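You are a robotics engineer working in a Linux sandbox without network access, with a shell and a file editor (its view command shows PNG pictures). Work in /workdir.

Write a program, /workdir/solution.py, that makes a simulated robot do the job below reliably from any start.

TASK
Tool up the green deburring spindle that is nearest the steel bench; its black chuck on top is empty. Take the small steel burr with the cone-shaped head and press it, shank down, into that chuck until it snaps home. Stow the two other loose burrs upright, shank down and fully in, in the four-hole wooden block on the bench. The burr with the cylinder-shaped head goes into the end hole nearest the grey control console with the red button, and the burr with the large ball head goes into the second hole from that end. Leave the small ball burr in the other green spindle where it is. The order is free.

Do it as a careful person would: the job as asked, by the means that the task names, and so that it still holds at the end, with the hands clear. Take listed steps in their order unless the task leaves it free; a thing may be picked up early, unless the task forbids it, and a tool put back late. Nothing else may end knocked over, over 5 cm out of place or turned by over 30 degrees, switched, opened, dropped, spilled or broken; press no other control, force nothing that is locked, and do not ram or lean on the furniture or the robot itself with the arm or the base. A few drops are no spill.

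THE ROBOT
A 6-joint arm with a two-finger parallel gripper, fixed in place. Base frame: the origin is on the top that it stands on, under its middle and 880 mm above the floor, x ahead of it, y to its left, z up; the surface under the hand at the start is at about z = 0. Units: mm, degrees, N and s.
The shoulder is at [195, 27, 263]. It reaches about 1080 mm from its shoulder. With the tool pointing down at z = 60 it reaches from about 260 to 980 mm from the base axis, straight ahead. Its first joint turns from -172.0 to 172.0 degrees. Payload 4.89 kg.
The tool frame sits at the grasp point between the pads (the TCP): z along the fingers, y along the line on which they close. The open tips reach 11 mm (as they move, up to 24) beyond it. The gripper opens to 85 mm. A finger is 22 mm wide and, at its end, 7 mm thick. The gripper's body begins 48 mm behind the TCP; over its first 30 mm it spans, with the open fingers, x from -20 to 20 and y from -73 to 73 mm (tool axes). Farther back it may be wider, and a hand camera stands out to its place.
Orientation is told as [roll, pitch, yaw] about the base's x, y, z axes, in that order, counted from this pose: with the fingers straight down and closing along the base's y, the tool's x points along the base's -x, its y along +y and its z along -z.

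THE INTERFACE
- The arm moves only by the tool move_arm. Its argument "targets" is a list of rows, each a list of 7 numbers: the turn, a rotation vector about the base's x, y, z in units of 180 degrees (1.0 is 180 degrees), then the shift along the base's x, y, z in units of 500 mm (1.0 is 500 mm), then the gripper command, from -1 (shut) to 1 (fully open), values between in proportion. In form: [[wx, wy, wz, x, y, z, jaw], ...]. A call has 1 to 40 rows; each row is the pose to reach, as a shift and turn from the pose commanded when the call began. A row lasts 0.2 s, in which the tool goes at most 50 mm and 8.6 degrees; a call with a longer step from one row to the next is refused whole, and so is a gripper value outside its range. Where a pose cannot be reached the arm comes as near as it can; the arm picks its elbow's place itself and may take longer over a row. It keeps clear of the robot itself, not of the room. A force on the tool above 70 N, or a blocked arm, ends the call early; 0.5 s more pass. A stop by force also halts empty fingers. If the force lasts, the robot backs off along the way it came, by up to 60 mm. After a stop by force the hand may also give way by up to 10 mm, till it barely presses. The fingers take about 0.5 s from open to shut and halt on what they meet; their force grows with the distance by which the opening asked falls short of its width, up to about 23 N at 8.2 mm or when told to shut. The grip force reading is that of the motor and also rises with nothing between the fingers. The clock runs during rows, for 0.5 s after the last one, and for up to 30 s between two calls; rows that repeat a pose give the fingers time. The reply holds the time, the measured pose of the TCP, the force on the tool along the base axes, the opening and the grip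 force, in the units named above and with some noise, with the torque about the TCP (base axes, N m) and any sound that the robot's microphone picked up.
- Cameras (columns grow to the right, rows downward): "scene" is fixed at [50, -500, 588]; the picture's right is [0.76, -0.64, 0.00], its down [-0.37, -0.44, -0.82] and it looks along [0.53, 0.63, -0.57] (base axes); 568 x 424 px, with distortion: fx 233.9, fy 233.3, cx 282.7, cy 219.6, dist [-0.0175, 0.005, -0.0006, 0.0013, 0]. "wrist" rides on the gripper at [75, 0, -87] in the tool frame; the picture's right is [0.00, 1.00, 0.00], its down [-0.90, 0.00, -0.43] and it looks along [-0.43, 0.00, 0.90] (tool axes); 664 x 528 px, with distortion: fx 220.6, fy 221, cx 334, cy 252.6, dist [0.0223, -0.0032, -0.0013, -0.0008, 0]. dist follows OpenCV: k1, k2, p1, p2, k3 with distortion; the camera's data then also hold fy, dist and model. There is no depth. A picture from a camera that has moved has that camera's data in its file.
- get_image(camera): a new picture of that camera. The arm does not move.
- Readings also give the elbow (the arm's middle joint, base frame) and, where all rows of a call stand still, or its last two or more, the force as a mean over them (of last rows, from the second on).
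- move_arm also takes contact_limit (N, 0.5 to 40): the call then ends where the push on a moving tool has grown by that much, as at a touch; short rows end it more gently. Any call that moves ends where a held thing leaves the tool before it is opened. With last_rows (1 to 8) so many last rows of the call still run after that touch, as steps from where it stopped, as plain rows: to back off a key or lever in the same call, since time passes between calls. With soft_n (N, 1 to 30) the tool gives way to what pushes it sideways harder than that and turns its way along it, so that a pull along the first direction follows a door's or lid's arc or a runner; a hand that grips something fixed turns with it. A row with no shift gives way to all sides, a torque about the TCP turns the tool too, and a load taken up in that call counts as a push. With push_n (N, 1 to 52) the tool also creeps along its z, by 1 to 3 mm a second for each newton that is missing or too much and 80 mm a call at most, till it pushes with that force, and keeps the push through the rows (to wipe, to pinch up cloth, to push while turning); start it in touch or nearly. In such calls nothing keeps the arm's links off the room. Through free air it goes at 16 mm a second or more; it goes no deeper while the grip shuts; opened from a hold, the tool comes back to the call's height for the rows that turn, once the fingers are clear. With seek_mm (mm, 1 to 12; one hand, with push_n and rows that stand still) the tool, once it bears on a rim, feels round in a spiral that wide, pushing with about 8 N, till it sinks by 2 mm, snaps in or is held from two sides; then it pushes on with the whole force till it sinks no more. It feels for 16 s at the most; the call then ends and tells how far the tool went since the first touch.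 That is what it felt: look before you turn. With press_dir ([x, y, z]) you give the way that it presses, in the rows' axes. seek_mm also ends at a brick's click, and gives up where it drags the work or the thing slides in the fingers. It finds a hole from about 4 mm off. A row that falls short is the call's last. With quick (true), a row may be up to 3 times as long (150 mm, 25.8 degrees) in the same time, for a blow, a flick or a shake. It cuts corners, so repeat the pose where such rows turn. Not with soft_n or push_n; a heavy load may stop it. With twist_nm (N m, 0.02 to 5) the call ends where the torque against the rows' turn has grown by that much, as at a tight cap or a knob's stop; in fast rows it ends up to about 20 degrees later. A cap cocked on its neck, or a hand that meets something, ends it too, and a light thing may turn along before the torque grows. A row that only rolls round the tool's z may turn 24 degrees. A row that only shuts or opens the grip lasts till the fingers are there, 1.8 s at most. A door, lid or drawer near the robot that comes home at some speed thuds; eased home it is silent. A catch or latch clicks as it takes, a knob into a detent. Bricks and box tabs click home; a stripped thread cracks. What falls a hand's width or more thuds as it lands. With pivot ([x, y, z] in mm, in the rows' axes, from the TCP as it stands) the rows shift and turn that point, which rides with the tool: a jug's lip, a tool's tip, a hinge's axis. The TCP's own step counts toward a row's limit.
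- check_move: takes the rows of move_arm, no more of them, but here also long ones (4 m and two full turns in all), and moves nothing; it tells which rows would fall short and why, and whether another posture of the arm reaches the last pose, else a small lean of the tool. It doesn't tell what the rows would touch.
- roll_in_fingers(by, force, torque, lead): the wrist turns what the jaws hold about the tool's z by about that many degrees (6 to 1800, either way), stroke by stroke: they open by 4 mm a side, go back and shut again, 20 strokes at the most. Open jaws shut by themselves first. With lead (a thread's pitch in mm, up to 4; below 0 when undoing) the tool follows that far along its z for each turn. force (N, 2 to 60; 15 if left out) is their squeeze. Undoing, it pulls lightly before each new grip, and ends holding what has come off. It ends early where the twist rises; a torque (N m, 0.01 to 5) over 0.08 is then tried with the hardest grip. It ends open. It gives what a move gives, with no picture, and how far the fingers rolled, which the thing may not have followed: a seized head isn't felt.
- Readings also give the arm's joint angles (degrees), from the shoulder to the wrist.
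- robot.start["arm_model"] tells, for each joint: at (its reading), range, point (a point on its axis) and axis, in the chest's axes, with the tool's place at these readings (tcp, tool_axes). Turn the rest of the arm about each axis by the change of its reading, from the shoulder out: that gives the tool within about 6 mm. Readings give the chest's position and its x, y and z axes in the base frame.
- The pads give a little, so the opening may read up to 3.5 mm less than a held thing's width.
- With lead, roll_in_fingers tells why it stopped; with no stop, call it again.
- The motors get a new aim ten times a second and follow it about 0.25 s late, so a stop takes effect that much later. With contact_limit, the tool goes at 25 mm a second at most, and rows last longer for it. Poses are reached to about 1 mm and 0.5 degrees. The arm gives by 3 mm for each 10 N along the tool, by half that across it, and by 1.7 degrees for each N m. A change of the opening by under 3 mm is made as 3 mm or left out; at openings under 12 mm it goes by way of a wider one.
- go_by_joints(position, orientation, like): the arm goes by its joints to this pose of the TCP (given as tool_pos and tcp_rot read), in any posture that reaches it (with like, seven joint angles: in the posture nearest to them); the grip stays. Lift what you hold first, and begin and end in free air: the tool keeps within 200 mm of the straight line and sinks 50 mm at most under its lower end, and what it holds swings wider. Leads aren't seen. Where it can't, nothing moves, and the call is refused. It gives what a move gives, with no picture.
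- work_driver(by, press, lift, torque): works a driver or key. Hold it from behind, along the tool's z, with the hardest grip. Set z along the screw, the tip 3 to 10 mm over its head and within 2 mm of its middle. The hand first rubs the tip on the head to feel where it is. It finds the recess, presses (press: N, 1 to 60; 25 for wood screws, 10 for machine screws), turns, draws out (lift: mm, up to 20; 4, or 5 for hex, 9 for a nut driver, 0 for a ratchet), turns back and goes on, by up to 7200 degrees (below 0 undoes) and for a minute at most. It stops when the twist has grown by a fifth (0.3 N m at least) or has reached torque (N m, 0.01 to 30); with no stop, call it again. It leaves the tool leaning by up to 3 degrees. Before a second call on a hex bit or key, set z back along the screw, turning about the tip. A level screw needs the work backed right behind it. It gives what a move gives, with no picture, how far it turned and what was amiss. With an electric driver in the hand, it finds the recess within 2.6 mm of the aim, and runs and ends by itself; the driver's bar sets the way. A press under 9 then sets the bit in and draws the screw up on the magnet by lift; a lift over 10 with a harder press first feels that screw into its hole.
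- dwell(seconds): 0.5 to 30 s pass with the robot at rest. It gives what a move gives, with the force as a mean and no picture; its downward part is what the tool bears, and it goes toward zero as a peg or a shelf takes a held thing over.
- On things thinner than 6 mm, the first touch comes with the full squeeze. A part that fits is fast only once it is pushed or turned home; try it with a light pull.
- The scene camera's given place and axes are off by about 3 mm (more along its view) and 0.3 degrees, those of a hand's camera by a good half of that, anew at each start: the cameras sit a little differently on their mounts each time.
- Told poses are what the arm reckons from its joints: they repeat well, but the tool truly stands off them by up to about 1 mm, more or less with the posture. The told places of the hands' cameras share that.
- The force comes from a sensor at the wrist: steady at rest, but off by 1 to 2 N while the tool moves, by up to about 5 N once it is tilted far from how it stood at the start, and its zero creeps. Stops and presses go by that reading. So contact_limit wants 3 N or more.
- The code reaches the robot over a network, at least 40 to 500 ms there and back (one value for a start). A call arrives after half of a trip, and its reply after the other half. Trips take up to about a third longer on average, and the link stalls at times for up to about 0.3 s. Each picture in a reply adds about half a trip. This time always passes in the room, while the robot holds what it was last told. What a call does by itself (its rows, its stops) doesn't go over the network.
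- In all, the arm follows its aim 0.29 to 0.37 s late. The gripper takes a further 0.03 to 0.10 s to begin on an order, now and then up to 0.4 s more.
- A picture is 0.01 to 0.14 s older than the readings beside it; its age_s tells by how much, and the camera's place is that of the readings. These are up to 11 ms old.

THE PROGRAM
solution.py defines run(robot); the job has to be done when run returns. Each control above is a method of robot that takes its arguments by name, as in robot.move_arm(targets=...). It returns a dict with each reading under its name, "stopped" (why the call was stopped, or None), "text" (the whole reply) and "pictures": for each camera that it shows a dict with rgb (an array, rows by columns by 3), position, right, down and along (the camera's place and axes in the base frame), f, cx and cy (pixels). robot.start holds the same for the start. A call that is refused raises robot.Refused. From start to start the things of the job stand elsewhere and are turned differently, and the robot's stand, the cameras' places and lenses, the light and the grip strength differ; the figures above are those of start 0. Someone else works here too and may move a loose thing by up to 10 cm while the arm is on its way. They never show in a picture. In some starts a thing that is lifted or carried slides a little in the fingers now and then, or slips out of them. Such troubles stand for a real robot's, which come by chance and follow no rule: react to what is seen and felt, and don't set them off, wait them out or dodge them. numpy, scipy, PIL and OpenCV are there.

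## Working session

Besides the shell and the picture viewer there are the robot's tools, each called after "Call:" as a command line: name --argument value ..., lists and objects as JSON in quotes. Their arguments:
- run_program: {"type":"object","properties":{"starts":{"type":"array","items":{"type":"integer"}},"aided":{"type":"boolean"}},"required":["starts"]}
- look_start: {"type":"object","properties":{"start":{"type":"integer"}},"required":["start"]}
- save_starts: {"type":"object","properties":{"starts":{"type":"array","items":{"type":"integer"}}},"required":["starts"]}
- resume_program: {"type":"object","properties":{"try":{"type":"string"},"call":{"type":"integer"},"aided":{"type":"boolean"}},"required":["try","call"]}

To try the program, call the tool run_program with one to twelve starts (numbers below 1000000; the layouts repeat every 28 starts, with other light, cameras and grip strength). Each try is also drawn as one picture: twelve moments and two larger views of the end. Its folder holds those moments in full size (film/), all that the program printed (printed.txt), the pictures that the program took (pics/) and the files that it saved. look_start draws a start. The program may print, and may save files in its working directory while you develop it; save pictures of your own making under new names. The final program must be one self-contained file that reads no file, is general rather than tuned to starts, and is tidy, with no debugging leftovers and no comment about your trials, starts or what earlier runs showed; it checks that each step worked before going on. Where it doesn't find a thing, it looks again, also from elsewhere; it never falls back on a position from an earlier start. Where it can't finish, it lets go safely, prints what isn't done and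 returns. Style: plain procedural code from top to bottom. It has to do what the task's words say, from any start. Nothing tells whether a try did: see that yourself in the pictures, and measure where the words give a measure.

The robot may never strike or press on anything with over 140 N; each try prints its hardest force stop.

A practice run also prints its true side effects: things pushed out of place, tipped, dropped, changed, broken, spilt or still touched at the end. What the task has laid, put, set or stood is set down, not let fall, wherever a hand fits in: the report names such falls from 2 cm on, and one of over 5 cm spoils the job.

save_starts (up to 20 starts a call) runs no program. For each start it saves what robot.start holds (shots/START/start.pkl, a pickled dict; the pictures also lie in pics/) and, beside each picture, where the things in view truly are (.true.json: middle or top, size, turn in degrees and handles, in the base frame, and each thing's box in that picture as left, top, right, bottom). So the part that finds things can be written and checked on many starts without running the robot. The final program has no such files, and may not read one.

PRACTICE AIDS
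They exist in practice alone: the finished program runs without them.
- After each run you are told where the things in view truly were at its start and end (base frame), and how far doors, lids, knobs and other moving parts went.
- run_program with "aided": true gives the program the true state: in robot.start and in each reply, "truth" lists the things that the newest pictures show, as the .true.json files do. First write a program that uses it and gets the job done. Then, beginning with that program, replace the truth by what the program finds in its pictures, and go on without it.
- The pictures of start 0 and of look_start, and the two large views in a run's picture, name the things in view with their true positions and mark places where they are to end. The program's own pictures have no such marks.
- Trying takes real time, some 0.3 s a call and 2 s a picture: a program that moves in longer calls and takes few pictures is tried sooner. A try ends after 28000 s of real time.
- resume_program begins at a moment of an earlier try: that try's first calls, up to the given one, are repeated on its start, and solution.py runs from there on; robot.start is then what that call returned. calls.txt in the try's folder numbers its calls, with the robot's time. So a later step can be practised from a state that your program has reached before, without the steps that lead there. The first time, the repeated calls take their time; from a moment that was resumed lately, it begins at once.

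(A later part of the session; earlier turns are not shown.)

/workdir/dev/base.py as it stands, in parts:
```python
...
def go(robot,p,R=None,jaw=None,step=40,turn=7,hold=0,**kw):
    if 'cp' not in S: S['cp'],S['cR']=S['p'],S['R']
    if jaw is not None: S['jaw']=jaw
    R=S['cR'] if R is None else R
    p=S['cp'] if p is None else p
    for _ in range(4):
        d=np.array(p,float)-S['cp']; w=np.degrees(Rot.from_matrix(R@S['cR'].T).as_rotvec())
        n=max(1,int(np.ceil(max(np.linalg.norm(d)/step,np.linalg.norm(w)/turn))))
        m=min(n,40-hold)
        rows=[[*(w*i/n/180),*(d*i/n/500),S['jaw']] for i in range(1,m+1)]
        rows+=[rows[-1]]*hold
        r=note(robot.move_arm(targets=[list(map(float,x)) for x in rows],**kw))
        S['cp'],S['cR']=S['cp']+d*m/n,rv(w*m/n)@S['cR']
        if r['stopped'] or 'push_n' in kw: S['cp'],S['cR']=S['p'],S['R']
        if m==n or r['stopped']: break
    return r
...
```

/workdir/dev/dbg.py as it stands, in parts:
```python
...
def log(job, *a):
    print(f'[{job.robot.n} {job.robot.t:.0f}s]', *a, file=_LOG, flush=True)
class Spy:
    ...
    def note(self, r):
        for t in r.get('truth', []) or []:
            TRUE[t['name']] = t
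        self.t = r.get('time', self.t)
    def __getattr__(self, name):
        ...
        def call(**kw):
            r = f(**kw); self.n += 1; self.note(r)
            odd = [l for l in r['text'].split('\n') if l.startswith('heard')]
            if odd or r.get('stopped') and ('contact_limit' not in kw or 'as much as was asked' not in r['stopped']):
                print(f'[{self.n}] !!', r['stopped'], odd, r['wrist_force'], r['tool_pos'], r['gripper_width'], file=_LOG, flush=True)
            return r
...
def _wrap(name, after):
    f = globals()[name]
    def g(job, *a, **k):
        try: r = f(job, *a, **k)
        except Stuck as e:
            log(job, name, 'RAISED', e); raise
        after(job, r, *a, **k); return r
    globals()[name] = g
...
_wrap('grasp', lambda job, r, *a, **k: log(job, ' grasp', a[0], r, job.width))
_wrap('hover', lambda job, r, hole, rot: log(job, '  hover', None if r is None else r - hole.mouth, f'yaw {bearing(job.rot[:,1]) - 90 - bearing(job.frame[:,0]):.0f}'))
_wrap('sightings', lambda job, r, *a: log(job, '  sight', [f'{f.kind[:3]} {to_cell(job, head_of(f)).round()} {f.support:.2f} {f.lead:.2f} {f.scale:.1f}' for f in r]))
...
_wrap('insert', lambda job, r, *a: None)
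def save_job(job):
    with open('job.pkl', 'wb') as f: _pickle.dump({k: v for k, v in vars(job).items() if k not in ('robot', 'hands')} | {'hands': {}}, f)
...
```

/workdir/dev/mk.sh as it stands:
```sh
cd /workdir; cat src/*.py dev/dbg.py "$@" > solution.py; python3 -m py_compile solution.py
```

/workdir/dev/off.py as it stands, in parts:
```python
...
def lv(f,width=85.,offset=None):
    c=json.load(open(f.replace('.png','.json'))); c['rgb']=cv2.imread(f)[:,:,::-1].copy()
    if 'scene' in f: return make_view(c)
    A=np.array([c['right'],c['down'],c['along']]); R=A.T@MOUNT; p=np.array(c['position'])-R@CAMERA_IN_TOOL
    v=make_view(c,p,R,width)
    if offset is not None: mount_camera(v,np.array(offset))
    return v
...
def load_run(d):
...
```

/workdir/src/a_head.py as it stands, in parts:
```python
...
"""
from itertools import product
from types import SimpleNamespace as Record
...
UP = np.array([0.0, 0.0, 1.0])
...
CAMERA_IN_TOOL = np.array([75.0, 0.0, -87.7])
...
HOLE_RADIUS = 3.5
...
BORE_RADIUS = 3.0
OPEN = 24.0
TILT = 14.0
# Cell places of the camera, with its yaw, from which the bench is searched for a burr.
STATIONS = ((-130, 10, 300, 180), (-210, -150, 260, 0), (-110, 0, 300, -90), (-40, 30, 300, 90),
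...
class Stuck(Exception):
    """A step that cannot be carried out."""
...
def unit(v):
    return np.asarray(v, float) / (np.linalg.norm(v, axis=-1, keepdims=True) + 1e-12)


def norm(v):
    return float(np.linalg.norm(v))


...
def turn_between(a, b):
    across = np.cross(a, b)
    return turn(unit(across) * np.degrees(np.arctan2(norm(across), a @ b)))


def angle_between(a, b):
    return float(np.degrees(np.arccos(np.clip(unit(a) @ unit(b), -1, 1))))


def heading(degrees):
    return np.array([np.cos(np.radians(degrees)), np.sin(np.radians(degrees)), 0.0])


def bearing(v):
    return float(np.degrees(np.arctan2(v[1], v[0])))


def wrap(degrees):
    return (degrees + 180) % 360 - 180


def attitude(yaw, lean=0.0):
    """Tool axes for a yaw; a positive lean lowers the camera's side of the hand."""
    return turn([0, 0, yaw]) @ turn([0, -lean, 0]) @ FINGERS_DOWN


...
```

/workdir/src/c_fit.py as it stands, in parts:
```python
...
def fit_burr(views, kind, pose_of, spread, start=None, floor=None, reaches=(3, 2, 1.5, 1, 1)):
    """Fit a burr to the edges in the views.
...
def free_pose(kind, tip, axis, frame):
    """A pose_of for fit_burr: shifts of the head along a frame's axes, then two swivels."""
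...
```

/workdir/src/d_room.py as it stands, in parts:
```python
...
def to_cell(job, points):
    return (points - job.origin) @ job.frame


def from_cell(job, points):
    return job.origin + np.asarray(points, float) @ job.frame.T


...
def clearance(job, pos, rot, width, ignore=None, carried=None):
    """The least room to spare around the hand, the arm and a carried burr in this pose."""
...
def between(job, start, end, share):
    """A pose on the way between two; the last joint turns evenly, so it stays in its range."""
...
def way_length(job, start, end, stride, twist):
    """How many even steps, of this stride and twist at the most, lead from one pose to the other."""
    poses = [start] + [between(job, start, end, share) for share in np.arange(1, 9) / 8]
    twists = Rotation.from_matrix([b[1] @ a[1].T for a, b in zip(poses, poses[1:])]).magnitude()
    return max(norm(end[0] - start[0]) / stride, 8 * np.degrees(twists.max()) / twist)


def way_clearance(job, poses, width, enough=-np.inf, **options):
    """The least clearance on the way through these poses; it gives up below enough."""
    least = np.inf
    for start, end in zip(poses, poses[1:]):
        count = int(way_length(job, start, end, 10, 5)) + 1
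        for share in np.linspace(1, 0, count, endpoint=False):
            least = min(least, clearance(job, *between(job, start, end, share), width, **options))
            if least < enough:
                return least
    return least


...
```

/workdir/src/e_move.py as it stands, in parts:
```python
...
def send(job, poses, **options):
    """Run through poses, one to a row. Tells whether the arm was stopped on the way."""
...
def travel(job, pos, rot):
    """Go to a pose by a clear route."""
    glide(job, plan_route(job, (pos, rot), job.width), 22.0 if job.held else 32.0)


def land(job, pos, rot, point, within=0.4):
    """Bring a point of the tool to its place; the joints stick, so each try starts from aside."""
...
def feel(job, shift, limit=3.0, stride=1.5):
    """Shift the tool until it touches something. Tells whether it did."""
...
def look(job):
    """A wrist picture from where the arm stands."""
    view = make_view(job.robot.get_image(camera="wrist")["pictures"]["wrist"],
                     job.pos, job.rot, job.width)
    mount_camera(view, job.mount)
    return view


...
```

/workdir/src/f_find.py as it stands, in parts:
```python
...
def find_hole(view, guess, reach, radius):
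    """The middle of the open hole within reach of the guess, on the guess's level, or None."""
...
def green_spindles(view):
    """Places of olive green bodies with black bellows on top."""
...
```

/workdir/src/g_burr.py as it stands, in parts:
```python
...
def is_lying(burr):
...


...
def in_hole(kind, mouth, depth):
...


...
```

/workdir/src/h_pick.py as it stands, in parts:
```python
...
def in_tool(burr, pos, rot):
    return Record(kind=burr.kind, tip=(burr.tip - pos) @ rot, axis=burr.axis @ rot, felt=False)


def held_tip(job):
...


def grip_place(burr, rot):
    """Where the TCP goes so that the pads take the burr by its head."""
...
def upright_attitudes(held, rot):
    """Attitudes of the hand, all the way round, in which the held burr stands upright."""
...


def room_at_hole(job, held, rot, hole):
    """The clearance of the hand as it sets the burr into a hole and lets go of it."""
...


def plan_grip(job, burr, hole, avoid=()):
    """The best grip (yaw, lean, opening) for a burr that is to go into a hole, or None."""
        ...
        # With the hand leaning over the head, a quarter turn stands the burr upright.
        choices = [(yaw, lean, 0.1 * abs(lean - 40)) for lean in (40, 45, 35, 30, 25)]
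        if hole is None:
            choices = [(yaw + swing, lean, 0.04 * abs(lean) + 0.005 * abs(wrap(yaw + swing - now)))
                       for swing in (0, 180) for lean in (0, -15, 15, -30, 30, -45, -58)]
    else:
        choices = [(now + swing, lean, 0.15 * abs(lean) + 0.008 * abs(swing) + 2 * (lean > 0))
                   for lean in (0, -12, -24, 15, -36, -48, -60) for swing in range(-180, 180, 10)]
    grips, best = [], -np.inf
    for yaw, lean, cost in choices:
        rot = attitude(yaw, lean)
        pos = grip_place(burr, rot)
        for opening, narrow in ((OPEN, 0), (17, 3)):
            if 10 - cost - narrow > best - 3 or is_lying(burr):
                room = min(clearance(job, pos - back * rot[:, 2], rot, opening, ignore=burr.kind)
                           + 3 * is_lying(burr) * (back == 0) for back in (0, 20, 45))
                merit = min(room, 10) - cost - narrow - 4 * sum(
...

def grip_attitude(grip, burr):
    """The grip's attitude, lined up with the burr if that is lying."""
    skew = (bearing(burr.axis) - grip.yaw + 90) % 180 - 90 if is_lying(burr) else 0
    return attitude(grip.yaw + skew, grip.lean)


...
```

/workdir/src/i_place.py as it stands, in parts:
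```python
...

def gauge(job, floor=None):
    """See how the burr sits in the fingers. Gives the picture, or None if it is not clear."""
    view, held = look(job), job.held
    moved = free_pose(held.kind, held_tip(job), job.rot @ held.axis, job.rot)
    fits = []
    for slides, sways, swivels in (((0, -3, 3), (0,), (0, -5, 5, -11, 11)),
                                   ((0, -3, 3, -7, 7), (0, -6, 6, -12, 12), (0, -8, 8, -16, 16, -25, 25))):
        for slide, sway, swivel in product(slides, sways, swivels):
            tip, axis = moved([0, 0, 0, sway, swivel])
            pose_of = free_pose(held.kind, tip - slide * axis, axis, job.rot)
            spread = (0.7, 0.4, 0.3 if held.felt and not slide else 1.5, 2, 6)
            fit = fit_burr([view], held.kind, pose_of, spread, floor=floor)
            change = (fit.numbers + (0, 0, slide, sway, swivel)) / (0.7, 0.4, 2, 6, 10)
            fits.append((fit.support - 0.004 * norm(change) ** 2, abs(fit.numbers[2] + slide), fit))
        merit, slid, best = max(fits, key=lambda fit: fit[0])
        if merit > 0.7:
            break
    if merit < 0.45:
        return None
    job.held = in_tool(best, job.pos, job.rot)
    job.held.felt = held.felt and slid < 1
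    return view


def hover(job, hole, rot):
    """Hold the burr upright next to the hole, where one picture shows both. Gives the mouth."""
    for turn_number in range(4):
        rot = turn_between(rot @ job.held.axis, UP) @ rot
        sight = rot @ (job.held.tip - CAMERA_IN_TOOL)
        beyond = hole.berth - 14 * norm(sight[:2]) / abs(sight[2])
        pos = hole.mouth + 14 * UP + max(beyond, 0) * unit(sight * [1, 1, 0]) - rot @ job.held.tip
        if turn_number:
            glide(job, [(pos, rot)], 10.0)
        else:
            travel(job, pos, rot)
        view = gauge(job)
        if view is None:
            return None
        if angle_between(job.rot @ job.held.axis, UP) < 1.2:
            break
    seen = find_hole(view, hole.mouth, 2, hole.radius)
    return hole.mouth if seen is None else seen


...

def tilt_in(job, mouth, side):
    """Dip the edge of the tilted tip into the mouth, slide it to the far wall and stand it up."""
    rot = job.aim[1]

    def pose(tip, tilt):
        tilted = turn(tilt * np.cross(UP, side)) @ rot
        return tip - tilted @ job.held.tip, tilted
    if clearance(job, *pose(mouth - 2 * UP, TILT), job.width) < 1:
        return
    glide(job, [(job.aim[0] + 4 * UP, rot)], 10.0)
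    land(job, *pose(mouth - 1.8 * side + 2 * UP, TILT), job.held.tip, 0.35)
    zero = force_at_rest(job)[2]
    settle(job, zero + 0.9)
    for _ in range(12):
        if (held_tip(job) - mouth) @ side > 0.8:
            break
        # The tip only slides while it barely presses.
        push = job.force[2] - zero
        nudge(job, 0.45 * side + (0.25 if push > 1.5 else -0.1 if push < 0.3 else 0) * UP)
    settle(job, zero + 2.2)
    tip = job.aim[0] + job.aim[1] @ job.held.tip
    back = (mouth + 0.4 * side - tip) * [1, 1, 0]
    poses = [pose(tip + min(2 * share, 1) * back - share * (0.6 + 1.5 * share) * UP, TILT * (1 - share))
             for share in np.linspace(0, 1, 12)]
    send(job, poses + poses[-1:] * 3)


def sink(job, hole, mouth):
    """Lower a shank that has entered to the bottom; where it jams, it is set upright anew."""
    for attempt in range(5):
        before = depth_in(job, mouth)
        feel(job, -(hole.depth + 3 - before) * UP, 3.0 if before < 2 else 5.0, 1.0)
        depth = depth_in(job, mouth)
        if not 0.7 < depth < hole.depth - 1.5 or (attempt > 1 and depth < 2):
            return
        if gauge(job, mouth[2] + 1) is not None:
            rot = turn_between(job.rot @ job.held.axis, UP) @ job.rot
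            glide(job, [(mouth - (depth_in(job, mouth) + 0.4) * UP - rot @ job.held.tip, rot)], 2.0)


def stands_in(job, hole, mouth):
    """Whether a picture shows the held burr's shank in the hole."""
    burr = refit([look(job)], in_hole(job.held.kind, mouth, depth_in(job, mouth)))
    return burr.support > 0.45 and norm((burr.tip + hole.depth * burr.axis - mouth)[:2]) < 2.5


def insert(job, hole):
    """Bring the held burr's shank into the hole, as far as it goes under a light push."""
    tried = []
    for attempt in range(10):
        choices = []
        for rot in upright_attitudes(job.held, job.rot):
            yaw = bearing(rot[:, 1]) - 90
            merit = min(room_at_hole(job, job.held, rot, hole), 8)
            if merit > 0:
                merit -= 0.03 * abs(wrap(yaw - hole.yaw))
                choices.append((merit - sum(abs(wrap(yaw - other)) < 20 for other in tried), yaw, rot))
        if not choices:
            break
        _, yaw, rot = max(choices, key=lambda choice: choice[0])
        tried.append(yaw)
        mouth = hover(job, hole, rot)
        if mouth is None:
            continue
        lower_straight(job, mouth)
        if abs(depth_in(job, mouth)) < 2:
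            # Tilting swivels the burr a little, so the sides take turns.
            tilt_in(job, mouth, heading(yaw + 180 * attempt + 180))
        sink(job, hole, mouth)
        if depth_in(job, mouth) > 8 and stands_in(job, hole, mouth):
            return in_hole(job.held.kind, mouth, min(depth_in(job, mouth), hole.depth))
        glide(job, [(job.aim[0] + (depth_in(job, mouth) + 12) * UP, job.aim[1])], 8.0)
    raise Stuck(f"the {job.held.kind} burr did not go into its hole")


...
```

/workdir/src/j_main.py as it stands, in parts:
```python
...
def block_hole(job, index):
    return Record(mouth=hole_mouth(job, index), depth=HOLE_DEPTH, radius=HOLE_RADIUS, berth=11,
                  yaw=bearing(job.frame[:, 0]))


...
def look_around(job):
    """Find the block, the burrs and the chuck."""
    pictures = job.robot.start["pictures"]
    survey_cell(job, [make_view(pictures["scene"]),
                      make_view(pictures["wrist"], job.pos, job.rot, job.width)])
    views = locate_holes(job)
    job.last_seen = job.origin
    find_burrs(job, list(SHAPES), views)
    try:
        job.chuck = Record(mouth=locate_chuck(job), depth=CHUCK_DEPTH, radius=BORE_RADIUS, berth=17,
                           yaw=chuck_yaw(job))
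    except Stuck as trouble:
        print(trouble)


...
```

View /tmp/a.png

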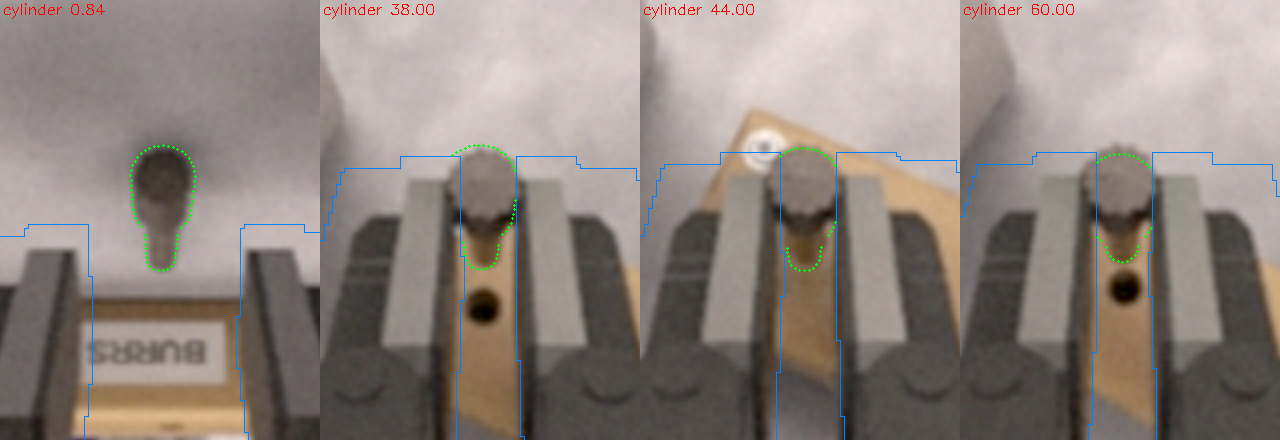

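```bash
cd /workdir; python3 - <<'EOF'
s=open('src/d_room.py').read()
a=s.index('def way_clearance')
s=s[:a]+'''def pose_distance(a, b):
    return norm(a[0] - b[0]) + 200 * Rotation.from_matrix(a[1] @ b[1].T).magnitude()


def via_poses(job, ends):
    """Poses by which a route between these ends may lead."""
    poses = []
    for pos, rot in ends:
        upright = turn_between(rot[:, 2], -UP) @ rot
        outward = pos + 70 * unit((pos - job.arm.root) * [1, 1, 0])
        poses += [(pos + 40 * UP, rot), (pos - 60 * rot[:, 2], rot), (pos + 90 * UP, upright),
                  (outward + 60 * UP, rot), (np.r_[pos[:2], max(pos[2], 370)], upright)]
        for place in ((-40, 30, 110), (-100, -20, 110), (30, 60, 130), (-30, 30, 340), (60, 110, 370)):
            poses += [(from_cell(job, place), upright), (from_cell(job, place), rot)]
    return poses


def plan_route(job, goal):
    """A short route to the goal that keeps clear of everything, the more so far from its ends."""
    start = job.pos, job.rot
    ends = [(pose, clearance(job, *pose, job.width, carried=job.held)) for pose in (start, goal)]
    stops = [start, goal, *via_poses(job, (start, goal))]

    def is_clear(pose):
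        wanted = min(margin, *(room - slack + 0.06 * pose_distance(pose, end) for end, room in ends))
        return clearance(job, *pose, job.width, carried=job.held) >= wanted

    def is_open(a, b):
        shares = np.linspace(1, 0, int(way_length(job, a, b, 10, 5)) + 1, endpoint=False)
        return all(is_clear(between(job, a, b, share)) for share in [*shares[::5], *shares])
    for margin, slack in ((10, 1), (4, 2.5), (0, 4)):
        unseen = {index for index, pose in enumerate(stops) if is_clear(pose)}
        frontier = [(0.0, 0.0, [0])]
        while frontier:
            _, cost, route = heappop(frontier)
            here = stops[route[-1]]
            if route[-1] not in unseen or len(route) > 1 and not is_open(stops[route[-2]], here):
                continue
            if route[-1] == 1:
                return [stops[index] for index in route[1:]]
            unseen.remove(route[-1])
            for index in unseen:
                further = cost + 40 + pose_distance(here, stops[index])
                heappush(frontier, (further + pose_distance(stops[index], goal), further, route + [index]))
    raise Stuck("no clear way for the arm")


'''
open('src/d_room.py','w').write(s)
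s=open('src/a_head.py').read()
s=s.replace("from itertools","from heapq import heappop, heappush\nfrom itertools")
open('src/a_head.py','w').write(s)
s=open('src/e_move.py').read()
s=s.replace("plan_route(job, (pos, rot), job.width)","plan_route(job, (pos, rot))")
open('src/e_move.py','w').write(s)

s=open('src/h_pick.py').read()
a=s.index("    grips, best = [], -np.inf"); b=s.index("def grip_attitude")
s=s[:a]+'''    best, rooms = Record(merit=-np.inf), {}
    for (yaw, lean, cost), (opening, narrow) in product(choices, ((OPEN, 0), (17, 3))):
        cost += narrow + 4 * sum(abs(wrap(yaw - other.yaw)) < 30 and lean == other.lean
                                 for other in avoid)
        if 10 - cost <= best.merit:
            continue
        rot = attitude(yaw, lean)
        pos = grip_place(burr, rot)
        room = min(clearance(job, pos - back * rot[:, 2], rot, opening, ignore=burr.kind)
                   + 3 * is_lying(burr) * (back == 0) for back in (0, 20, 45))
        if room > 0 and lean not in rooms:
            held = in_tool(burr, pos, rot)
            rooms[lean] = 4 if hole is None else max(room_at_hole(job, held, other, hole)
                                                     for other in upright_attitudes(held, rot))
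        if room > 0 and rooms[lean] > 0.5:
            merit = min(room, 10) + min(rooms[lean] - 4, 0) - cost
            if merit > best.merit:
                best = Record(yaw=yaw, lean=lean, opening=opening, merit=merit)
    return best if np.isfinite(best.merit) else None


'''+s[b:]
open('src/h_pick.py','w').write(s)

s=open('src/i_place.py').read()
a=s.index('def gauge'); b=s.index('def tilt_in')
s=s[:a]+'''def gauge(job, searches, floor=None):
    """See how the burr sits in the fingers. Gives the picture, or None if it is not clear.

    Each search lists the slides along the burr, the sways between the pads and the swivels on
    them that are tried; the next search is only made if the fit is poor.
    """
    view, held = look(job), job.held
    axis, across = job.rot @ held.axis, job.rot[:, 1]
    frame = np.column_stack([unit(np.cross(across, axis)), across, axis])
    moved = free_pose(held.kind, held_tip(job), axis, frame)
    fits = []
    for slides, sways, swivels in searches:
        for slide, sway, swivel in product(slides, sways, swivels):
            start = np.array([0, 0, slide, sway, swivel])
            fit = fit_burr([view], held.kind, free_pose(held.kind, *moved(start), frame),
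                           (0.7, 0.4, 0.2, 1.5, 4), floor=floor)
            change = (start + fit.numbers) / (0.7, 0.4, 1.5, 5, 7)
            fits.append((fit.support - 0.2 * np.tanh(norm(change) ** 2 / 25), fit))
        merit, best = max(fits, key=lambda fit: fit[0])
        if merit > 0.65:
            break
    if best.support < 0.45:
        return None
    job.held = in_tool(best, job.pos, job.rot)
    return view


def hover(job, hole, rot, searches):
    """Hold the burr upright next to the hole, where one picture shows both. Gives the mouth."""
    for turn_number in range(4):
        rot = turn_between(rot @ job.held.axis, UP) @ rot
        sight = rot @ (job.held.tip - CAMERA_IN_TOOL)
        beyond = max(hole.berth - 14 * norm(sight[:2]) / abs(sight[2]), 0) * unit(sight * [1, 1, 0])
        places = [hole.mouth + 14 * UP + share * beyond - rot @ job.held.tip for share in (1, 0.4, 0)]
        travel(job, max(places, key=lambda pos: min(clearance(job, pos, rot, 11, carried=job.held), 3)),
               rot)
        view = gauge(job, searches)
        if view is None:
            return None
        if angle_between(job.rot @ job.held.axis, UP) < 1.2:
            break
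    seen = find_hole(view, hole.mouth, 2, hole.radius)
    return hole.mouth if seen is None else seen


def depth_in(job, mouth):
    return mouth[2] - held_tip(job)[2]


def touch_rim(job, hole):
    """Touch the rim with the tip, which tells how far from the camera the tip is."""
    rot, sight = job.aim[1], job.held.tip - CAMERA_IN_TOOL
    spot = hole.mouth + hole.rim * unit(rot[:, 1] * [1, 1, 0])
    glide(job, [(spot + 10 * UP - rot @ job.held.tip, rot)], 10.0)
    if not feel(job, -21 * UP, 2.5, 1.0):
        return False
    job.held.tip = job.held.tip + sight * depth_in(job, spot) / (rot @ sight)[2]
    glide(job, [(job.aim[0] + 10 * UP, rot)], 10.0)
    return True


def lower_straight(job, mouth):
    rot = job.aim[1]
    land(job, mouth + 3 * UP - rot @ job.held.tip, rot, job.held.tip)
    feel(job, -7.5 * UP, 2.5, 0.7)


'''+s[b:]
a=s.index("        if gauge(job, mouth[2] + 1)"); b=s.index("def stands_in")
s=s[:a]+'''        if gauge(job, SMALL_SLIPS[:1], mouth[2] + 1) is not None:
            rot = turn_between(job.rot @ job.held.axis, UP) @ job.rot
            goal = mouth - (depth_in(job, mouth) + 0.4) * UP - rot @ job.held.tip, rot
            if pose_distance(goal, job.aim) < 45:
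                send(job, [between(job, job.aim, goal, share) for share in (*np.arange(1, 7) / 6, 1)],
                     contact_limit=10)


'''+s[b:]
s=s.replace('''        mouth = hover(job, hole, rot)
        if mouth is None:
            continue
        lower_straight(job, mouth)
        if abs(depth_in(job, mouth)) < 2:
            # Tilting swivels the burr a little, so the sides take turns.
            tilt_in(job, mouth, heading(yaw + 180 * attempt + 180))
        sink(job, hole, mouth)
        if depth_in(job, mouth) > 8 and stands_in(job, hole, mouth):
            return in_hole(job.held.kind, mouth, min(depth_in(job, mouth), hole.depth))
        glide(job, [(job.aim[0] + (depth_in(job, mouth) + 12) * UP, job.aim[1])], 8.0)
''','''        hover(job, hole, rot, LARGE_SLIPS)
        mouth = hover(job, hole, job.aim[1], SMALL_SLIPS) if touch_rim(job, hole) else None
        if mouth is not None:
            lower_straight(job, mouth)
            if abs(depth_in(job, mouth)) < 2:
                # Tilting swivels the burr a little, so the sides take turns.
                tilt_in(job, mouth, heading(yaw + 180 * attempt + 180))
            sink(job, hole, mouth)
            if depth_in(job, mouth) > 8 and stands_in(job, hole, mouth):
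                return in_hole(job.held.kind, mouth, min(depth_in(job, mouth), hole.depth))
        glide(job, [(job.aim[0] + (depth_in(job, hole.mouth) + 14) * UP, job.aim[1])], 8.0)
''')
s=s.replace("for turn_number in range(4):","for _ in range(4):")
open('src/i_place.py','w').write(s)
s=open('src/a_head.py').read()
s=s.replace("# Cell places of the camera",'''# Slides, sways and swivels of a burr in the fingers that a picture is searched for.
SMALL_SLIPS = (((0,), (0, -5, 5), (0, -5, 5)), ((0,), (0, -6, 6, -12, 12), (0, -6, 6, -12, 12)))
LARGE_SLIPS = (SMALL_SLIPS[0], ((0, -3, 3, -7, 7), (0, -10, 10), (0, -8, 8, -16, 16, -25, 25)))
# Cell places of the camera''')
open('src/a_head.py','w').write(s)
s=open('src/h_pick.py').read()
s=s.replace(", felt=False","")
open('src/h_pick.py','w').write(s)
s=open('src/j_main.py').read()
s=s.replace("radius=HOLE_RADIUS, berth=11,\n                  yaw","radius=HOLE_RADIUS, rim=9,\n                  berth=27, yaw").replace("radius=BORE_RADIUS, berth=17,\n                           yaw","radius=BORE_RADIUS, rim=3,\n                           berth=17, yaw")
open('src/j_main.py','w').write(s)
s=open('dev/dbg.py').read()
s=s.replace("lambda job, r, hole, rot: log","lambda job, r, hole, rot, s: log")
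s=s.replace("def save_job","""_wrap('touch_rim', lambda job, r, *a: log(job, '  touch', r, job.held.tip.round(1)))
_glide = glide
def glide(job, route, *a):
    start = job.aim
    try: _glide(job, route, *a)
    except Stuck as e:
        log(job, 'GLIDE', [(p.round(), np.round([bearing(-r[:, 0]), np.degrees(np.arcsin(r[2, 0]))])) for p, r in [start, *route, (job.pos, job.rot)]], job.robot.text); raise
def save_job""")
s=s.replace("r = f(**kw); self.n += 1; self.note(r)","r = f(**kw); self.n += 1; self.note(r); self.text = [l for l in r['text'].split('\\n') if not l.startswith(('time', 'tool_pos', 'wrist_', 'gripper_', 'chest'))]")
open('dev/dbg.py','w').write(s)
EOF
cat > dev/t10.py <<'EOF'
exec(open('/workdir/dev/off.py').read())
import time
job,V=load_run('runs/029_start0'); job.burrs['cone']=in_hole('cone',job.chuck.mouth,18); job.held=None
job.pos,job.rot,job.width=V[-1].pos,V[-1].rot,45.
g=plan_grip(job,job.burrs['cylinder'],block_hole(job,0)); print(vars(g))
rot=grip_attitude(g,job.burrs['cylinder'])
for back in (70,42):
    pos=grip_place(job.burrs['cylinder'],rot)-back*rot[:,2]; t=time.time()
    print(clearance(job,pos,rot,45),[to_cell(job,p).round() for p,r in plan_route(job,(pos,rot))],time.time()-t)
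job,V=load_run('runs/029_start6')
for v in [lv('runs/029_start6/pics/000_scene.png'),lv('runs/029_start6/pics/000_wrist.png'),V[0]]:
    print([to_cell(job,p).round() for p in green_spindles(v)])
EOF
python3 dev/t10.py
```

```text
{'yaw': -0.1723936197963707, 'lean': 45, 'opening': 24.0, 'merit': np.float64(-0.1966913340492118)}
30.662790876126394 [array([-100.,  -20.,  110.]), array([-155.,   15.,   75.])] 0.6005077362060547
14.397602790328836 [array([-135.,   15.,   55.])] 0.12774229049682617
[array([158., 254.,   0.]), array([528., 272.,   0.])]
[]
[array([147., 253.,   0.])]
```

```bash
cd /workdir && ls -la . src dev && wc -l src/*.py && cat src/a_head.py src/b_pic.py src/c_fit.py
```

```text
.:
total 128
drwxr-xr-x  9 agent agent  4096 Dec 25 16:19 .
drwxr-xr-x 22 root  root   4096 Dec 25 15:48 ..
drwxr-xr-x  2 agent agent  4096 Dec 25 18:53 __pycache__
-rw-r--r--  1 agent agent   241 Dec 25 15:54 crop.py
drwxr-xr-x  2 agent agent  4096 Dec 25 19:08 dev
-rw-r--r--  1 agent agent   142 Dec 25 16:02 last.sh
-rw-r--r--  1 agent agent   671 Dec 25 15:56 mont.py
drwxr-xr-x  2 agent agent  4096 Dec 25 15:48 pics
drwxr-xr-x 42 agent agent  4096 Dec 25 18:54 runs
drwxr-xr-x 42 agent agent  4096 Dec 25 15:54 shots
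-rw-r--r--  1 agent agent 74076 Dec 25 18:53 solution.py
drwxr-xr-x  2 agent agent  4096 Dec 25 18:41 src
drwxr-xr-x  3 agent agent  4096 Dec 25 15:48 start0
-rw-r--r--  1 agent agent   847 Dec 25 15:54 tab.py

dev:
total 140
drwxr-xr-x 2 agent agent 4096 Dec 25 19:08 .
drwxr-xr-x 9 agent agent 4096 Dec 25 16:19 ..
-rw-r--r-- 1 agent agent 1991 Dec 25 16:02 base.py
-rw-r--r-- 1 agent agent 1722 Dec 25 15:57 cam.py
-rw-r--r-- 1 agent agent 4328 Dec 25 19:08 dbg.py
-rw-r--r-- 1 agent agent  744 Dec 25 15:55 e1.py
-rw-r--r-- 1 agent agent  598 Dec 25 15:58 e2.py
-rw-r--r-- 1 agent agent  926 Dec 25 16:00 e3.py
-rw-r--r-- 1 agent agent  932 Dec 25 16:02 e4.py
-rw-r--r-- 1 agent agent 1147 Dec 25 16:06 e5.py
-rw-r--r-- 1 agent agent  898 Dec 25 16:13 e6.py
-rw-r--r-- 1 agent agent 3486 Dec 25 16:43 job012.pkl
-rw-r--r-- 1 agent agent 4751 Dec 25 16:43 job012.py
-rw-r--r-- 1 agent agent  704 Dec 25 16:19 m1.py
-rw-r--r-- 1 agent agent 1127 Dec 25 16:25 m2.py
-rw-r--r-- 1 agent agent 1312 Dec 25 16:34 m3.py
-rw-r--r-- 1 agent agent 1106 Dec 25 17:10 m4.py
-rw-r--r-- 1 agent agent  996 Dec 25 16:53 m5.py
-rw-r--r-- 1 agent agent 2572 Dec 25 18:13 m6.py
-rw-r--r-- 1 agent agent 1495 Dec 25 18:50 m7.py
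-rwxr-xr-x 1 agent agent   91 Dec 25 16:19 mk.sh
-rw-r--r-- 1 agent agent 2114 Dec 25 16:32 off.py
-rw-r--r-- 1 agent agent  311 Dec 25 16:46 res.py
-rw-r--r-- 1 agent agent  323 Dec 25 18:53 sum.sh
-rw-r--r-- 1 agent agent 1115 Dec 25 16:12 t1.py
-rw-r--r-- 1 agent agent  727 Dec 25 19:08 t10.py
-rw-r--r-- 1 agent agent  884 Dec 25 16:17 t2.py
-rw-r--r-- 1 agent agent  505 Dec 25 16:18 t3.py
-rw-r--r-- 1 agent agent 1463 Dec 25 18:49 t5.py
-rw-r--r-- 1 agent agent  628 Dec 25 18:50 t6.py
-rw-r--r-- 1 agent agent  983 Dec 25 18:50 t7.py
-rw-r--r-- 1 agent agent  390 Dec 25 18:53 t8.py
-rw-r--r-- 1 agent agent  558 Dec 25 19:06 t9.py

src:
total 96
drwxr-xr-x 2 agent agent  4096 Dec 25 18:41 .
drwxr-xr-x 9 agent agent  4096 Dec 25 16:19 ..
-rw-r--r-- 1 agent agent  3997 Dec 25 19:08 a_head.py
-rw-r--r-- 1 agent agent  4285 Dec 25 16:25 b_pic.py
-rw-r--r-- 1 agent agent  5974 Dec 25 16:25 c_fit.py
-rw-r--r-- 1 agent agent 10176 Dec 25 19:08 d_room.py
-rw-r--r-- 1 agent agent  4845 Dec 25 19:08 e_move.py
-rw-r--r-- 1 agent agent 11951 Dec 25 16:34 f_find.py
-rw-r--r-- 1 agent agent  8841 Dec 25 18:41 g_burr.py
-rw-r--r-- 1 agent agent  7120 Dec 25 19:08 h_pick.py
-rw-r--r-- 1 agent agent  7467 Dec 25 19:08 i_place.py
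-rw-r--r-- 1 agent agent  7142 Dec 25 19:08 j_main.py
  116 src/a_head.py
   98 src/b_pic.py
  119 src/c_fit.py
  209 src/d_room.py
  131 src/e_move.py
  236 src/f_find.py
  193 src/g_burr.py
  164 src/h_pick.py
  165 src/i_place.py
  202 src/j_main.py
 1633 total
"""Press the cone burr into the near spindle and stow the two other burrs in the block.

Lengths are in mm, angles in degrees and forces in N. Places are in the robot's base frame
unless they are called "tool" or "cell" places. A burr is told by its tip (the end of its
shank) and its axis (from the tip to the head).
"""
from heapq import heappop, heappush
from itertools import product
from types import SimpleNamespace as Record

import cv2
import numpy as np
from scipy.optimize import least_squares
from scipy.spatial.transform import Rotation

UP = np.array([0.0, 0.0, 1.0])
FINGERS_DOWN = np.diag([-1.0, 1.0, -1.0])
CAMERA_IN_TOOL = np.array([75.0, 0.0, -87.7])

# The shank and the head of each burr as rows of (distance from the tip, radius).
BALL_ARC = np.radians(np.arange(30, 181, 15))
SHAPES = {
    "cone": (np.array([[0, 3], [32, 3.0]]),
             np.array([[32, 3.6], [34, 5.6], [40, 4.2], [46, 2.1], [50, 0.1]])),
    "cylinder": (np.array([[0, 3], [32, 3.0]]), np.array([[32, 4.2], [33, 5], [48, 5.0]])),
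    "ball": (np.array([[0, 3], [34, 3.0]]),
             np.c_[39 - 5.9 * np.cos(BALL_ARC), 0.05 + 5.8 * np.sin(BALL_ARC)]),
}
LENGTH = {"cone": 50.0, "cylinder": 48.0, "ball": 45.0}
GRIP_AT = {"cone": 34.0, "cylinder": 40.0, "ball": 39.0}
HEAD_RADIUS = {"cone": 5.5, "cylinder": 5.0, "ball": 5.7}

# The block, whose middle on the bench is the origin of the cell frame.
# The cell's y runs along the block, away from the console; holes count from the console.
BLOCK_TOP = 28.0
HOLE_DEPTH = 20.0
HOLE_RADIUS = 3.5
HOLE_Y = (-54.0, -18.0, 18.0, 54.0)
GOAL_HOLE = {"cylinder": 0, "ball": 1}
CHUCK_TOP = 281.6
CHUCK_DEPTH = 17.2
BORE_RADIUS = 3.0
OPEN = 24.0
TILT = 14.0
# Slides, sways and swivels of a burr in the fingers that a picture is searched for.
SMALL_SLIPS = (((0,), (0, -5, 5), (0, -5, 5)), ((0,), (0, -6, 6, -12, 12), (0, -6, 6, -12, 12)))
LARGE_SLIPS = (SMALL_SLIPS[0], ((0, -3, 3, -7, 7), (0, -10, 10), (0, -8, 8, -16, 16, -25, 25)))
# Cell places of the camera, with its yaw, from which the bench is searched for a burr.
STATIONS = ((-130, 10, 300, 180), (-210, -150, 260, 0), (-110, 0, 300, -90), (-40, 30, 300, 90),
            (-20, 20, 250, -30), (-260, -20, 230, 180), (-150, -30, 200, 0), (-220, -320, 250, 0),
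            (40, 110, 220, -90), (-20, 120, 350, 120), (-280, -120, 300, -140))


class Stuck(Exception):
    """A step that cannot be carried out."""


class Lost(Stuck):
    """The burr has left the fingers."""


# ---------------------------------------------------------------- geometry

def unit(v):
    return np.asarray(v, float) / (np.linalg.norm(v, axis=-1, keepdims=True) + 1e-12)


def norm(v):
    return float(np.linalg.norm(v))


def turn(degrees):
    return Rotation.from_rotvec(degrees, degrees=True).as_matrix()


def turn_between(a, b):
    across = np.cross(a, b)
    return turn(unit(across) * np.degrees(np.arctan2(norm(across), a @ b)))


def angle_between(a, b):
    return float(np.degrees(np.arccos(np.clip(unit(a) @ unit(b), -1, 1))))


def heading(degrees):
    return np.array([np.cos(np.radians(degrees)), np.sin(np.radians(degrees)), 0.0])


def bearing(v):
    return float(np.degrees(np.arctan2(v[1], v[0])))


def wrap(degrees):
    return (degrees + 180) % 360 - 180


def attitude(yaw, lean=0.0):
    """Tool axes for a yaw; a positive lean lowers the camera's side of the hand."""
    return turn([0, 0, yaw]) @ turn([0, -lean, 0]) @ FINGERS_DOWN


def box_corners(low, high):
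    return np.array([[x, y, z] for x in (low[0], high[0]) for y in (low[1], high[1])
                     for z in (low[2], high[2])], float)


def box_distance(points, low, high):
    out = np.maximum(np.asarray(low) - points, points - np.asarray(high))
    return np.linalg.norm(np.maximum(out, 0), axis=-1) + np.minimum(out.max(-1), 0)


def segment_distance(points, a, b):
    share = np.clip((points - a) @ (b - a) / ((b - a) @ (b - a)), 0, 1)
    return np.linalg.norm(points - a - share[..., None] * (b - a), axis=-1)


# ---------------------------------------------------------------- pictures

def finger_reach(width):
    """How far the fingertips lie beyond the TCP at this opening."""
    return 23.8 - 13.0 * ((width - 12) / 73.0) ** 2


def make_view(picture, pos=None, rot=None, width=None):
    """A picture with its camera; for the wrist camera also the hand's pose and opening."""
    rgb = np.asarray(picture["rgb"])
    view = Record(rgb=rgb, grey=cv2.GaussianBlur(rgb.astype(np.float32).mean(2), (0, 0), 0.5),
                  origin=np.array(picture["position"], float),
                  axes=np.array([picture["right"], picture["down"], picture["along"]], float),
                  focal=np.array([picture["f"], picture.get("fy", picture["f"])], float),
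                  centre=np.array([picture["cx"], picture["cy"]], float),
                  dist=np.array(picture.get("dist", np.zeros(5)), float),
                  pos=pos, rot=rot, free=np.ones(rgb.shape[:2], np.uint8))
    view.told = view.origin, view.axes
    view.width = width
    if pos is not None:
        mask_hand(view)
    return view


def mount_camera(view, offset):
    """Correct a wrist view by the camera's offset on its mount: a shift and a turn."""
    origin, axes = view.told
    view.origin, view.axes = origin + offset[:3] @ axes, turn(offset[3:]) @ axes


def mask_hand(view):
    """Mark where the picture is not hidden by the hand itself."""
    half, reach = view.width / 2, finger_reach(view.width)
    view.free[:] = 1
    view.free[380:] = 0
    for side in (-1, 1):
        pad = box_corners((-11, side * half, reach - 38), (11, side * (half + 7), reach))
        back = box_corners((-11, side * (half + 6), reach - 45), (11, side * (half + 15), reach - 3))
        link = np.vstack([box_corners((-19, side * (half + 1), reach - 60),
                                      (19, side * (half + 30), reach - 42)),
                          box_corners((-19, side * 10, -62), (19, side * 72, -55))])
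        for part in (pad, back, link):
            hull = cv2.convexHull(project(view, view.pos + part @ view.rot.T).astype(np.float32))
            cv2.fillConvexPoly(view.free, np.round(hull * 8).astype(np.int32), 0, shift=3)
    view.free = cv2.erode(view.free, np.ones((3, 3), np.uint8))


def project(view, points):
    local = (np.asarray(points, float) - view.origin) @ view.axes.T
    depth = np.maximum(local[..., 2], 1e-3)
    x, y = np.clip(local[..., 0] / depth, -2.2, 2.2), np.clip(local[..., 1] / depth, -2.2, 2.2)
    k1, k2, p1, p2, k3 = view.dist
    r = x * x + y * y
    gain = 1 + r * (k1 + r * (k2 + r * k3))
    bent = np.stack([x * gain + 2 * p1 * x * y + p2 * (r + 2 * x * x),
                     y * gain + 2 * p2 * x * y + p1 * (r + 2 * y * y)], -1)
    return bent * view.focal + view.centre


def rays(view, pixels):
    matrix = np.array([[view.focal[0], 0, view.centre[0]], [0, view.focal[1], view.centre[1]],
                       [0, 0, 1]])
    flat = cv2.undistortPoints(np.array(pixels, float).reshape(-1, 1, 2), matrix, view.dist)[:, 0]
    return unit(np.c_[flat, np.ones(len(flat))] @ view.axes)


def on_level(view, pixels, z):
    """Where the rays through these pixels meet the level z."""
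    way = rays(view, pixels)
    return view.origin + way * ((z - view.origin[2]) / np.minimum(way[:, 2], -1e-3))[:, None]


def pixels_per_mm(view, point):
    return view.focal[0] / max((point - view.origin) @ view.axes[2], 1.0)


def sample(image, pixels, how=cv2.INTER_LINEAR):
    spots = np.asarray(pixels, np.float32)
    rows = spots.reshape(-1, spots.shape[-2], 2)
    return cv2.remap(image, rows, None, how).reshape(spots.shape[:-1] + image.shape[2:])


def in_sight(view, pixels):
    return sample(view.free, pixels, cv2.INTER_NEAREST) > 0


def blobs(mask, least):
    """The pixels (column, row) of each patch of a mask, the largest patch first."""
    count, labels, stats, _ = cv2.connectedComponentsWithStats(mask.astype(np.uint8))
    found = []
    for index in sorted(range(1, count), key=lambda i: -stats[i, 4]):
        left, top, wide, high, area = stats[index]
        if area >= least:
            patch = labels[top:top + high, left:left + wide] == index
            found.append(np.argwhere(patch)[:, ::-1] + [left, top])
    return found


# ---------------------------------------------------------------- fitting a burr's outline

def burr_outline(view, kind, tip, axis, floor=None):
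    """Points on the burr's outline in a view, with their outward normals in the picture.

    Points below the level floor (inside a hole) and points behind the hand are left out.
    """
    side = unit(np.cross(axis, view.origin - tip))
    around = np.linspace(0, 2 * np.pi, 24, endpoint=False)[:, None]
    ring = np.cos(around) * side + np.sin(around) * np.cross(side, axis)
    loops = []
    for part in SHAPES[kind]:
        solid = (tip + part[:, 0, None, None] * axis + part[:, 1, None, None] * ring).reshape(-1, 3)
        flat = project(view, solid)
        order = cv2.convexHull(flat.astype(np.float32), returnPoints=False)[:, 0]
        order = np.r_[order, order[0]]
        edge = np.diff(flat[order], axis=0)
        loops.append((solid[order], flat[order], unit(edge[:, ::-1] * [1, -1]),
                      np.r_[0, np.cumsum(np.linalg.norm(edge, axis=1))]))
    points, normals = [], []
    for (solid, _, outward, run), (_, other, other_outward, _) in zip(loops, loops[::-1]):
        marks = np.linspace(0, run[-1], int(np.clip(run[-1] / 1.2, 12, 90)), endpoint=False)
        spots = np.stack([np.interp(marks, run, solid[:, i]) for i in range(3)], 1)
        flat = project(view, spots)
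        keep = (flat @ other_outward.T - (other[:-1] * other_outward).sum(1)).max(1) > 0.8
        keep &= in_sight(view, flat)
        if floor is not None:
            keep &= spots[:, 2] > floor
        points.append(spots[keep])
        normals.append(outward[np.clip(np.searchsorted(run, marks, "right") - 1,
                                       0, len(outward) - 1)][keep])
    return np.vstack(points), np.vstack(normals)


def edge_strength(view, pixels, normals):
    """The relative rise of brightness across these pixels, along the normals."""
    inner = sample(view.grey, pixels - 0.8 * normals)
    outer = sample(view.grey, pixels + 0.8 * normals)
    return (outer - inner) / (outer + inner + 30), outer - inner


def find_edges(view, pixels, normals, reach):
    """For each pixel, how far along its normal the best dark-to-light edge lies, and its worth."""
    steps = np.arange(-reach - 0.5, reach + 0.6, 0.25)
    strength, rise = edge_strength(view, pixels[:, None] + steps[:, None] * normals[:, None],
                                   normals[:, None])
    peak = np.zeros_like(rise, bool)
    peak[:, 2:-2] = (rise[:, 2:-2] >= rise[:, 1:-3]) & (rise[:, 2:-2] > rise[:, 3:-1])
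    merit = np.where(peak, np.tanh(strength / 0.15), 0) * np.exp(-0.5 * (steps / reach) ** 2)
    best = np.clip(merit.argmax(1), 2, len(steps) - 3)
    rows = np.arange(len(pixels))
    before, here, after = (rise[rows, best + i] for i in (-2, 0, 2))
    fine = np.clip(0.25 * (after - before) / np.maximum(2 * here - before - after, 1e-3), -0.2, 0.2)
    worth = np.clip((strength[rows, best] - 0.02) / 0.06, 0, 1) * (merit.max(1) > 0)
    return steps[best] + fine, worth


def carry_points(points, old, new):
    """Points of a burr as they lie once the burr has gone from one (tip, axis) to another."""
    along = (points - old[0]) @ old[1]
    return points + (new[0] - old[0]) + along[:, None] * (new[1] - old[1])


def fit_burr(views, kind, pose_of, spread, start=None, floor=None, reaches=(3, 2, 1.5, 1, 1)):
    """Fit a burr to the edges in the views.

    pose_of maps numbers, which are expected to be zero within spread, to a tip and an axis.
    Gives the burr with its support: the share of its outline that lies on an edge.
    """
    spread = np.r_[spread, 0.25]
    numbers = np.zeros(len(spread))
    if start is not None:
        numbers[:-1] = start
    supports = np.zeros(len(views))
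    for stage, reach in enumerate((*reaches, 1.0)):
        pose = pose_of(numbers[:-1])
        nudged = [pose_of(numbers[:-1] + 0.05 * step) for step in np.eye(len(spread) - 1)]
        slopes, gaps, worths = [], [], []
        for index, view in enumerate(views):
            points, normals = burr_outline(view, kind, *pose, floor)
            if len(points) < 12:
                continue
            pixels = project(view, points)
            gap, worth = find_edges(view, pixels + numbers[-1] * normals, normals, reach)
            if stage == len(reaches):
                supports[index] = np.mean(worth * np.exp(-0.5 * (gap / 0.55) ** 2))
                continue
            moves = [((project(view, carry_points(points, pose, other)) - pixels) * normals).sum(1)
                     for other in nudged]
            slopes.append(np.c_[np.array(moves).T / 0.05, np.ones(len(points))])
            gaps.append(gap)
            worths.append(worth)
        if not gaps:
            break
        slope, gap, worth = np.vstack(slopes), np.concatenate(gaps), np.concatenate(worths)
        change = np.zeros(len(spread))
        for scale in (reach, reach / 2, reach / 3):
            weight = 2 * worth / (1 + ((gap - slope @ change) / scale) ** 2) ** 2
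            change = np.linalg.solve((slope.T * weight) @ slope + np.diag(spread ** -2),
                                     (slope.T * weight) @ gap - numbers / spread ** 2)
        numbers += change
    tip, axis = pose_of(numbers[:-1])
    return Record(kind=kind, tip=tip, axis=axis, floor=floor, numbers=numbers[:-1],
                  support=float(np.sort(supports)[-3:].mean()) if views else 0.0, supports=supports)


def free_pose(kind, tip, axis, frame):
    """A pose_of for fit_burr: shifts of the head along a frame's axes, then two swivels."""
    head = tip + GRIP_AT[kind] * axis
    first = unit(frame[:, 1] - (frame[:, 1] @ axis) * axis)
    second = np.cross(first, axis)

    def pose_of(numbers):
        way = unit(axis + np.tan(np.radians(numbers[3])) * first
                   + np.tan(np.radians(numbers[4])) * second)
        return head + frame @ numbers[:3] - GRIP_AT[kind] * way, way
    return pose_of
```

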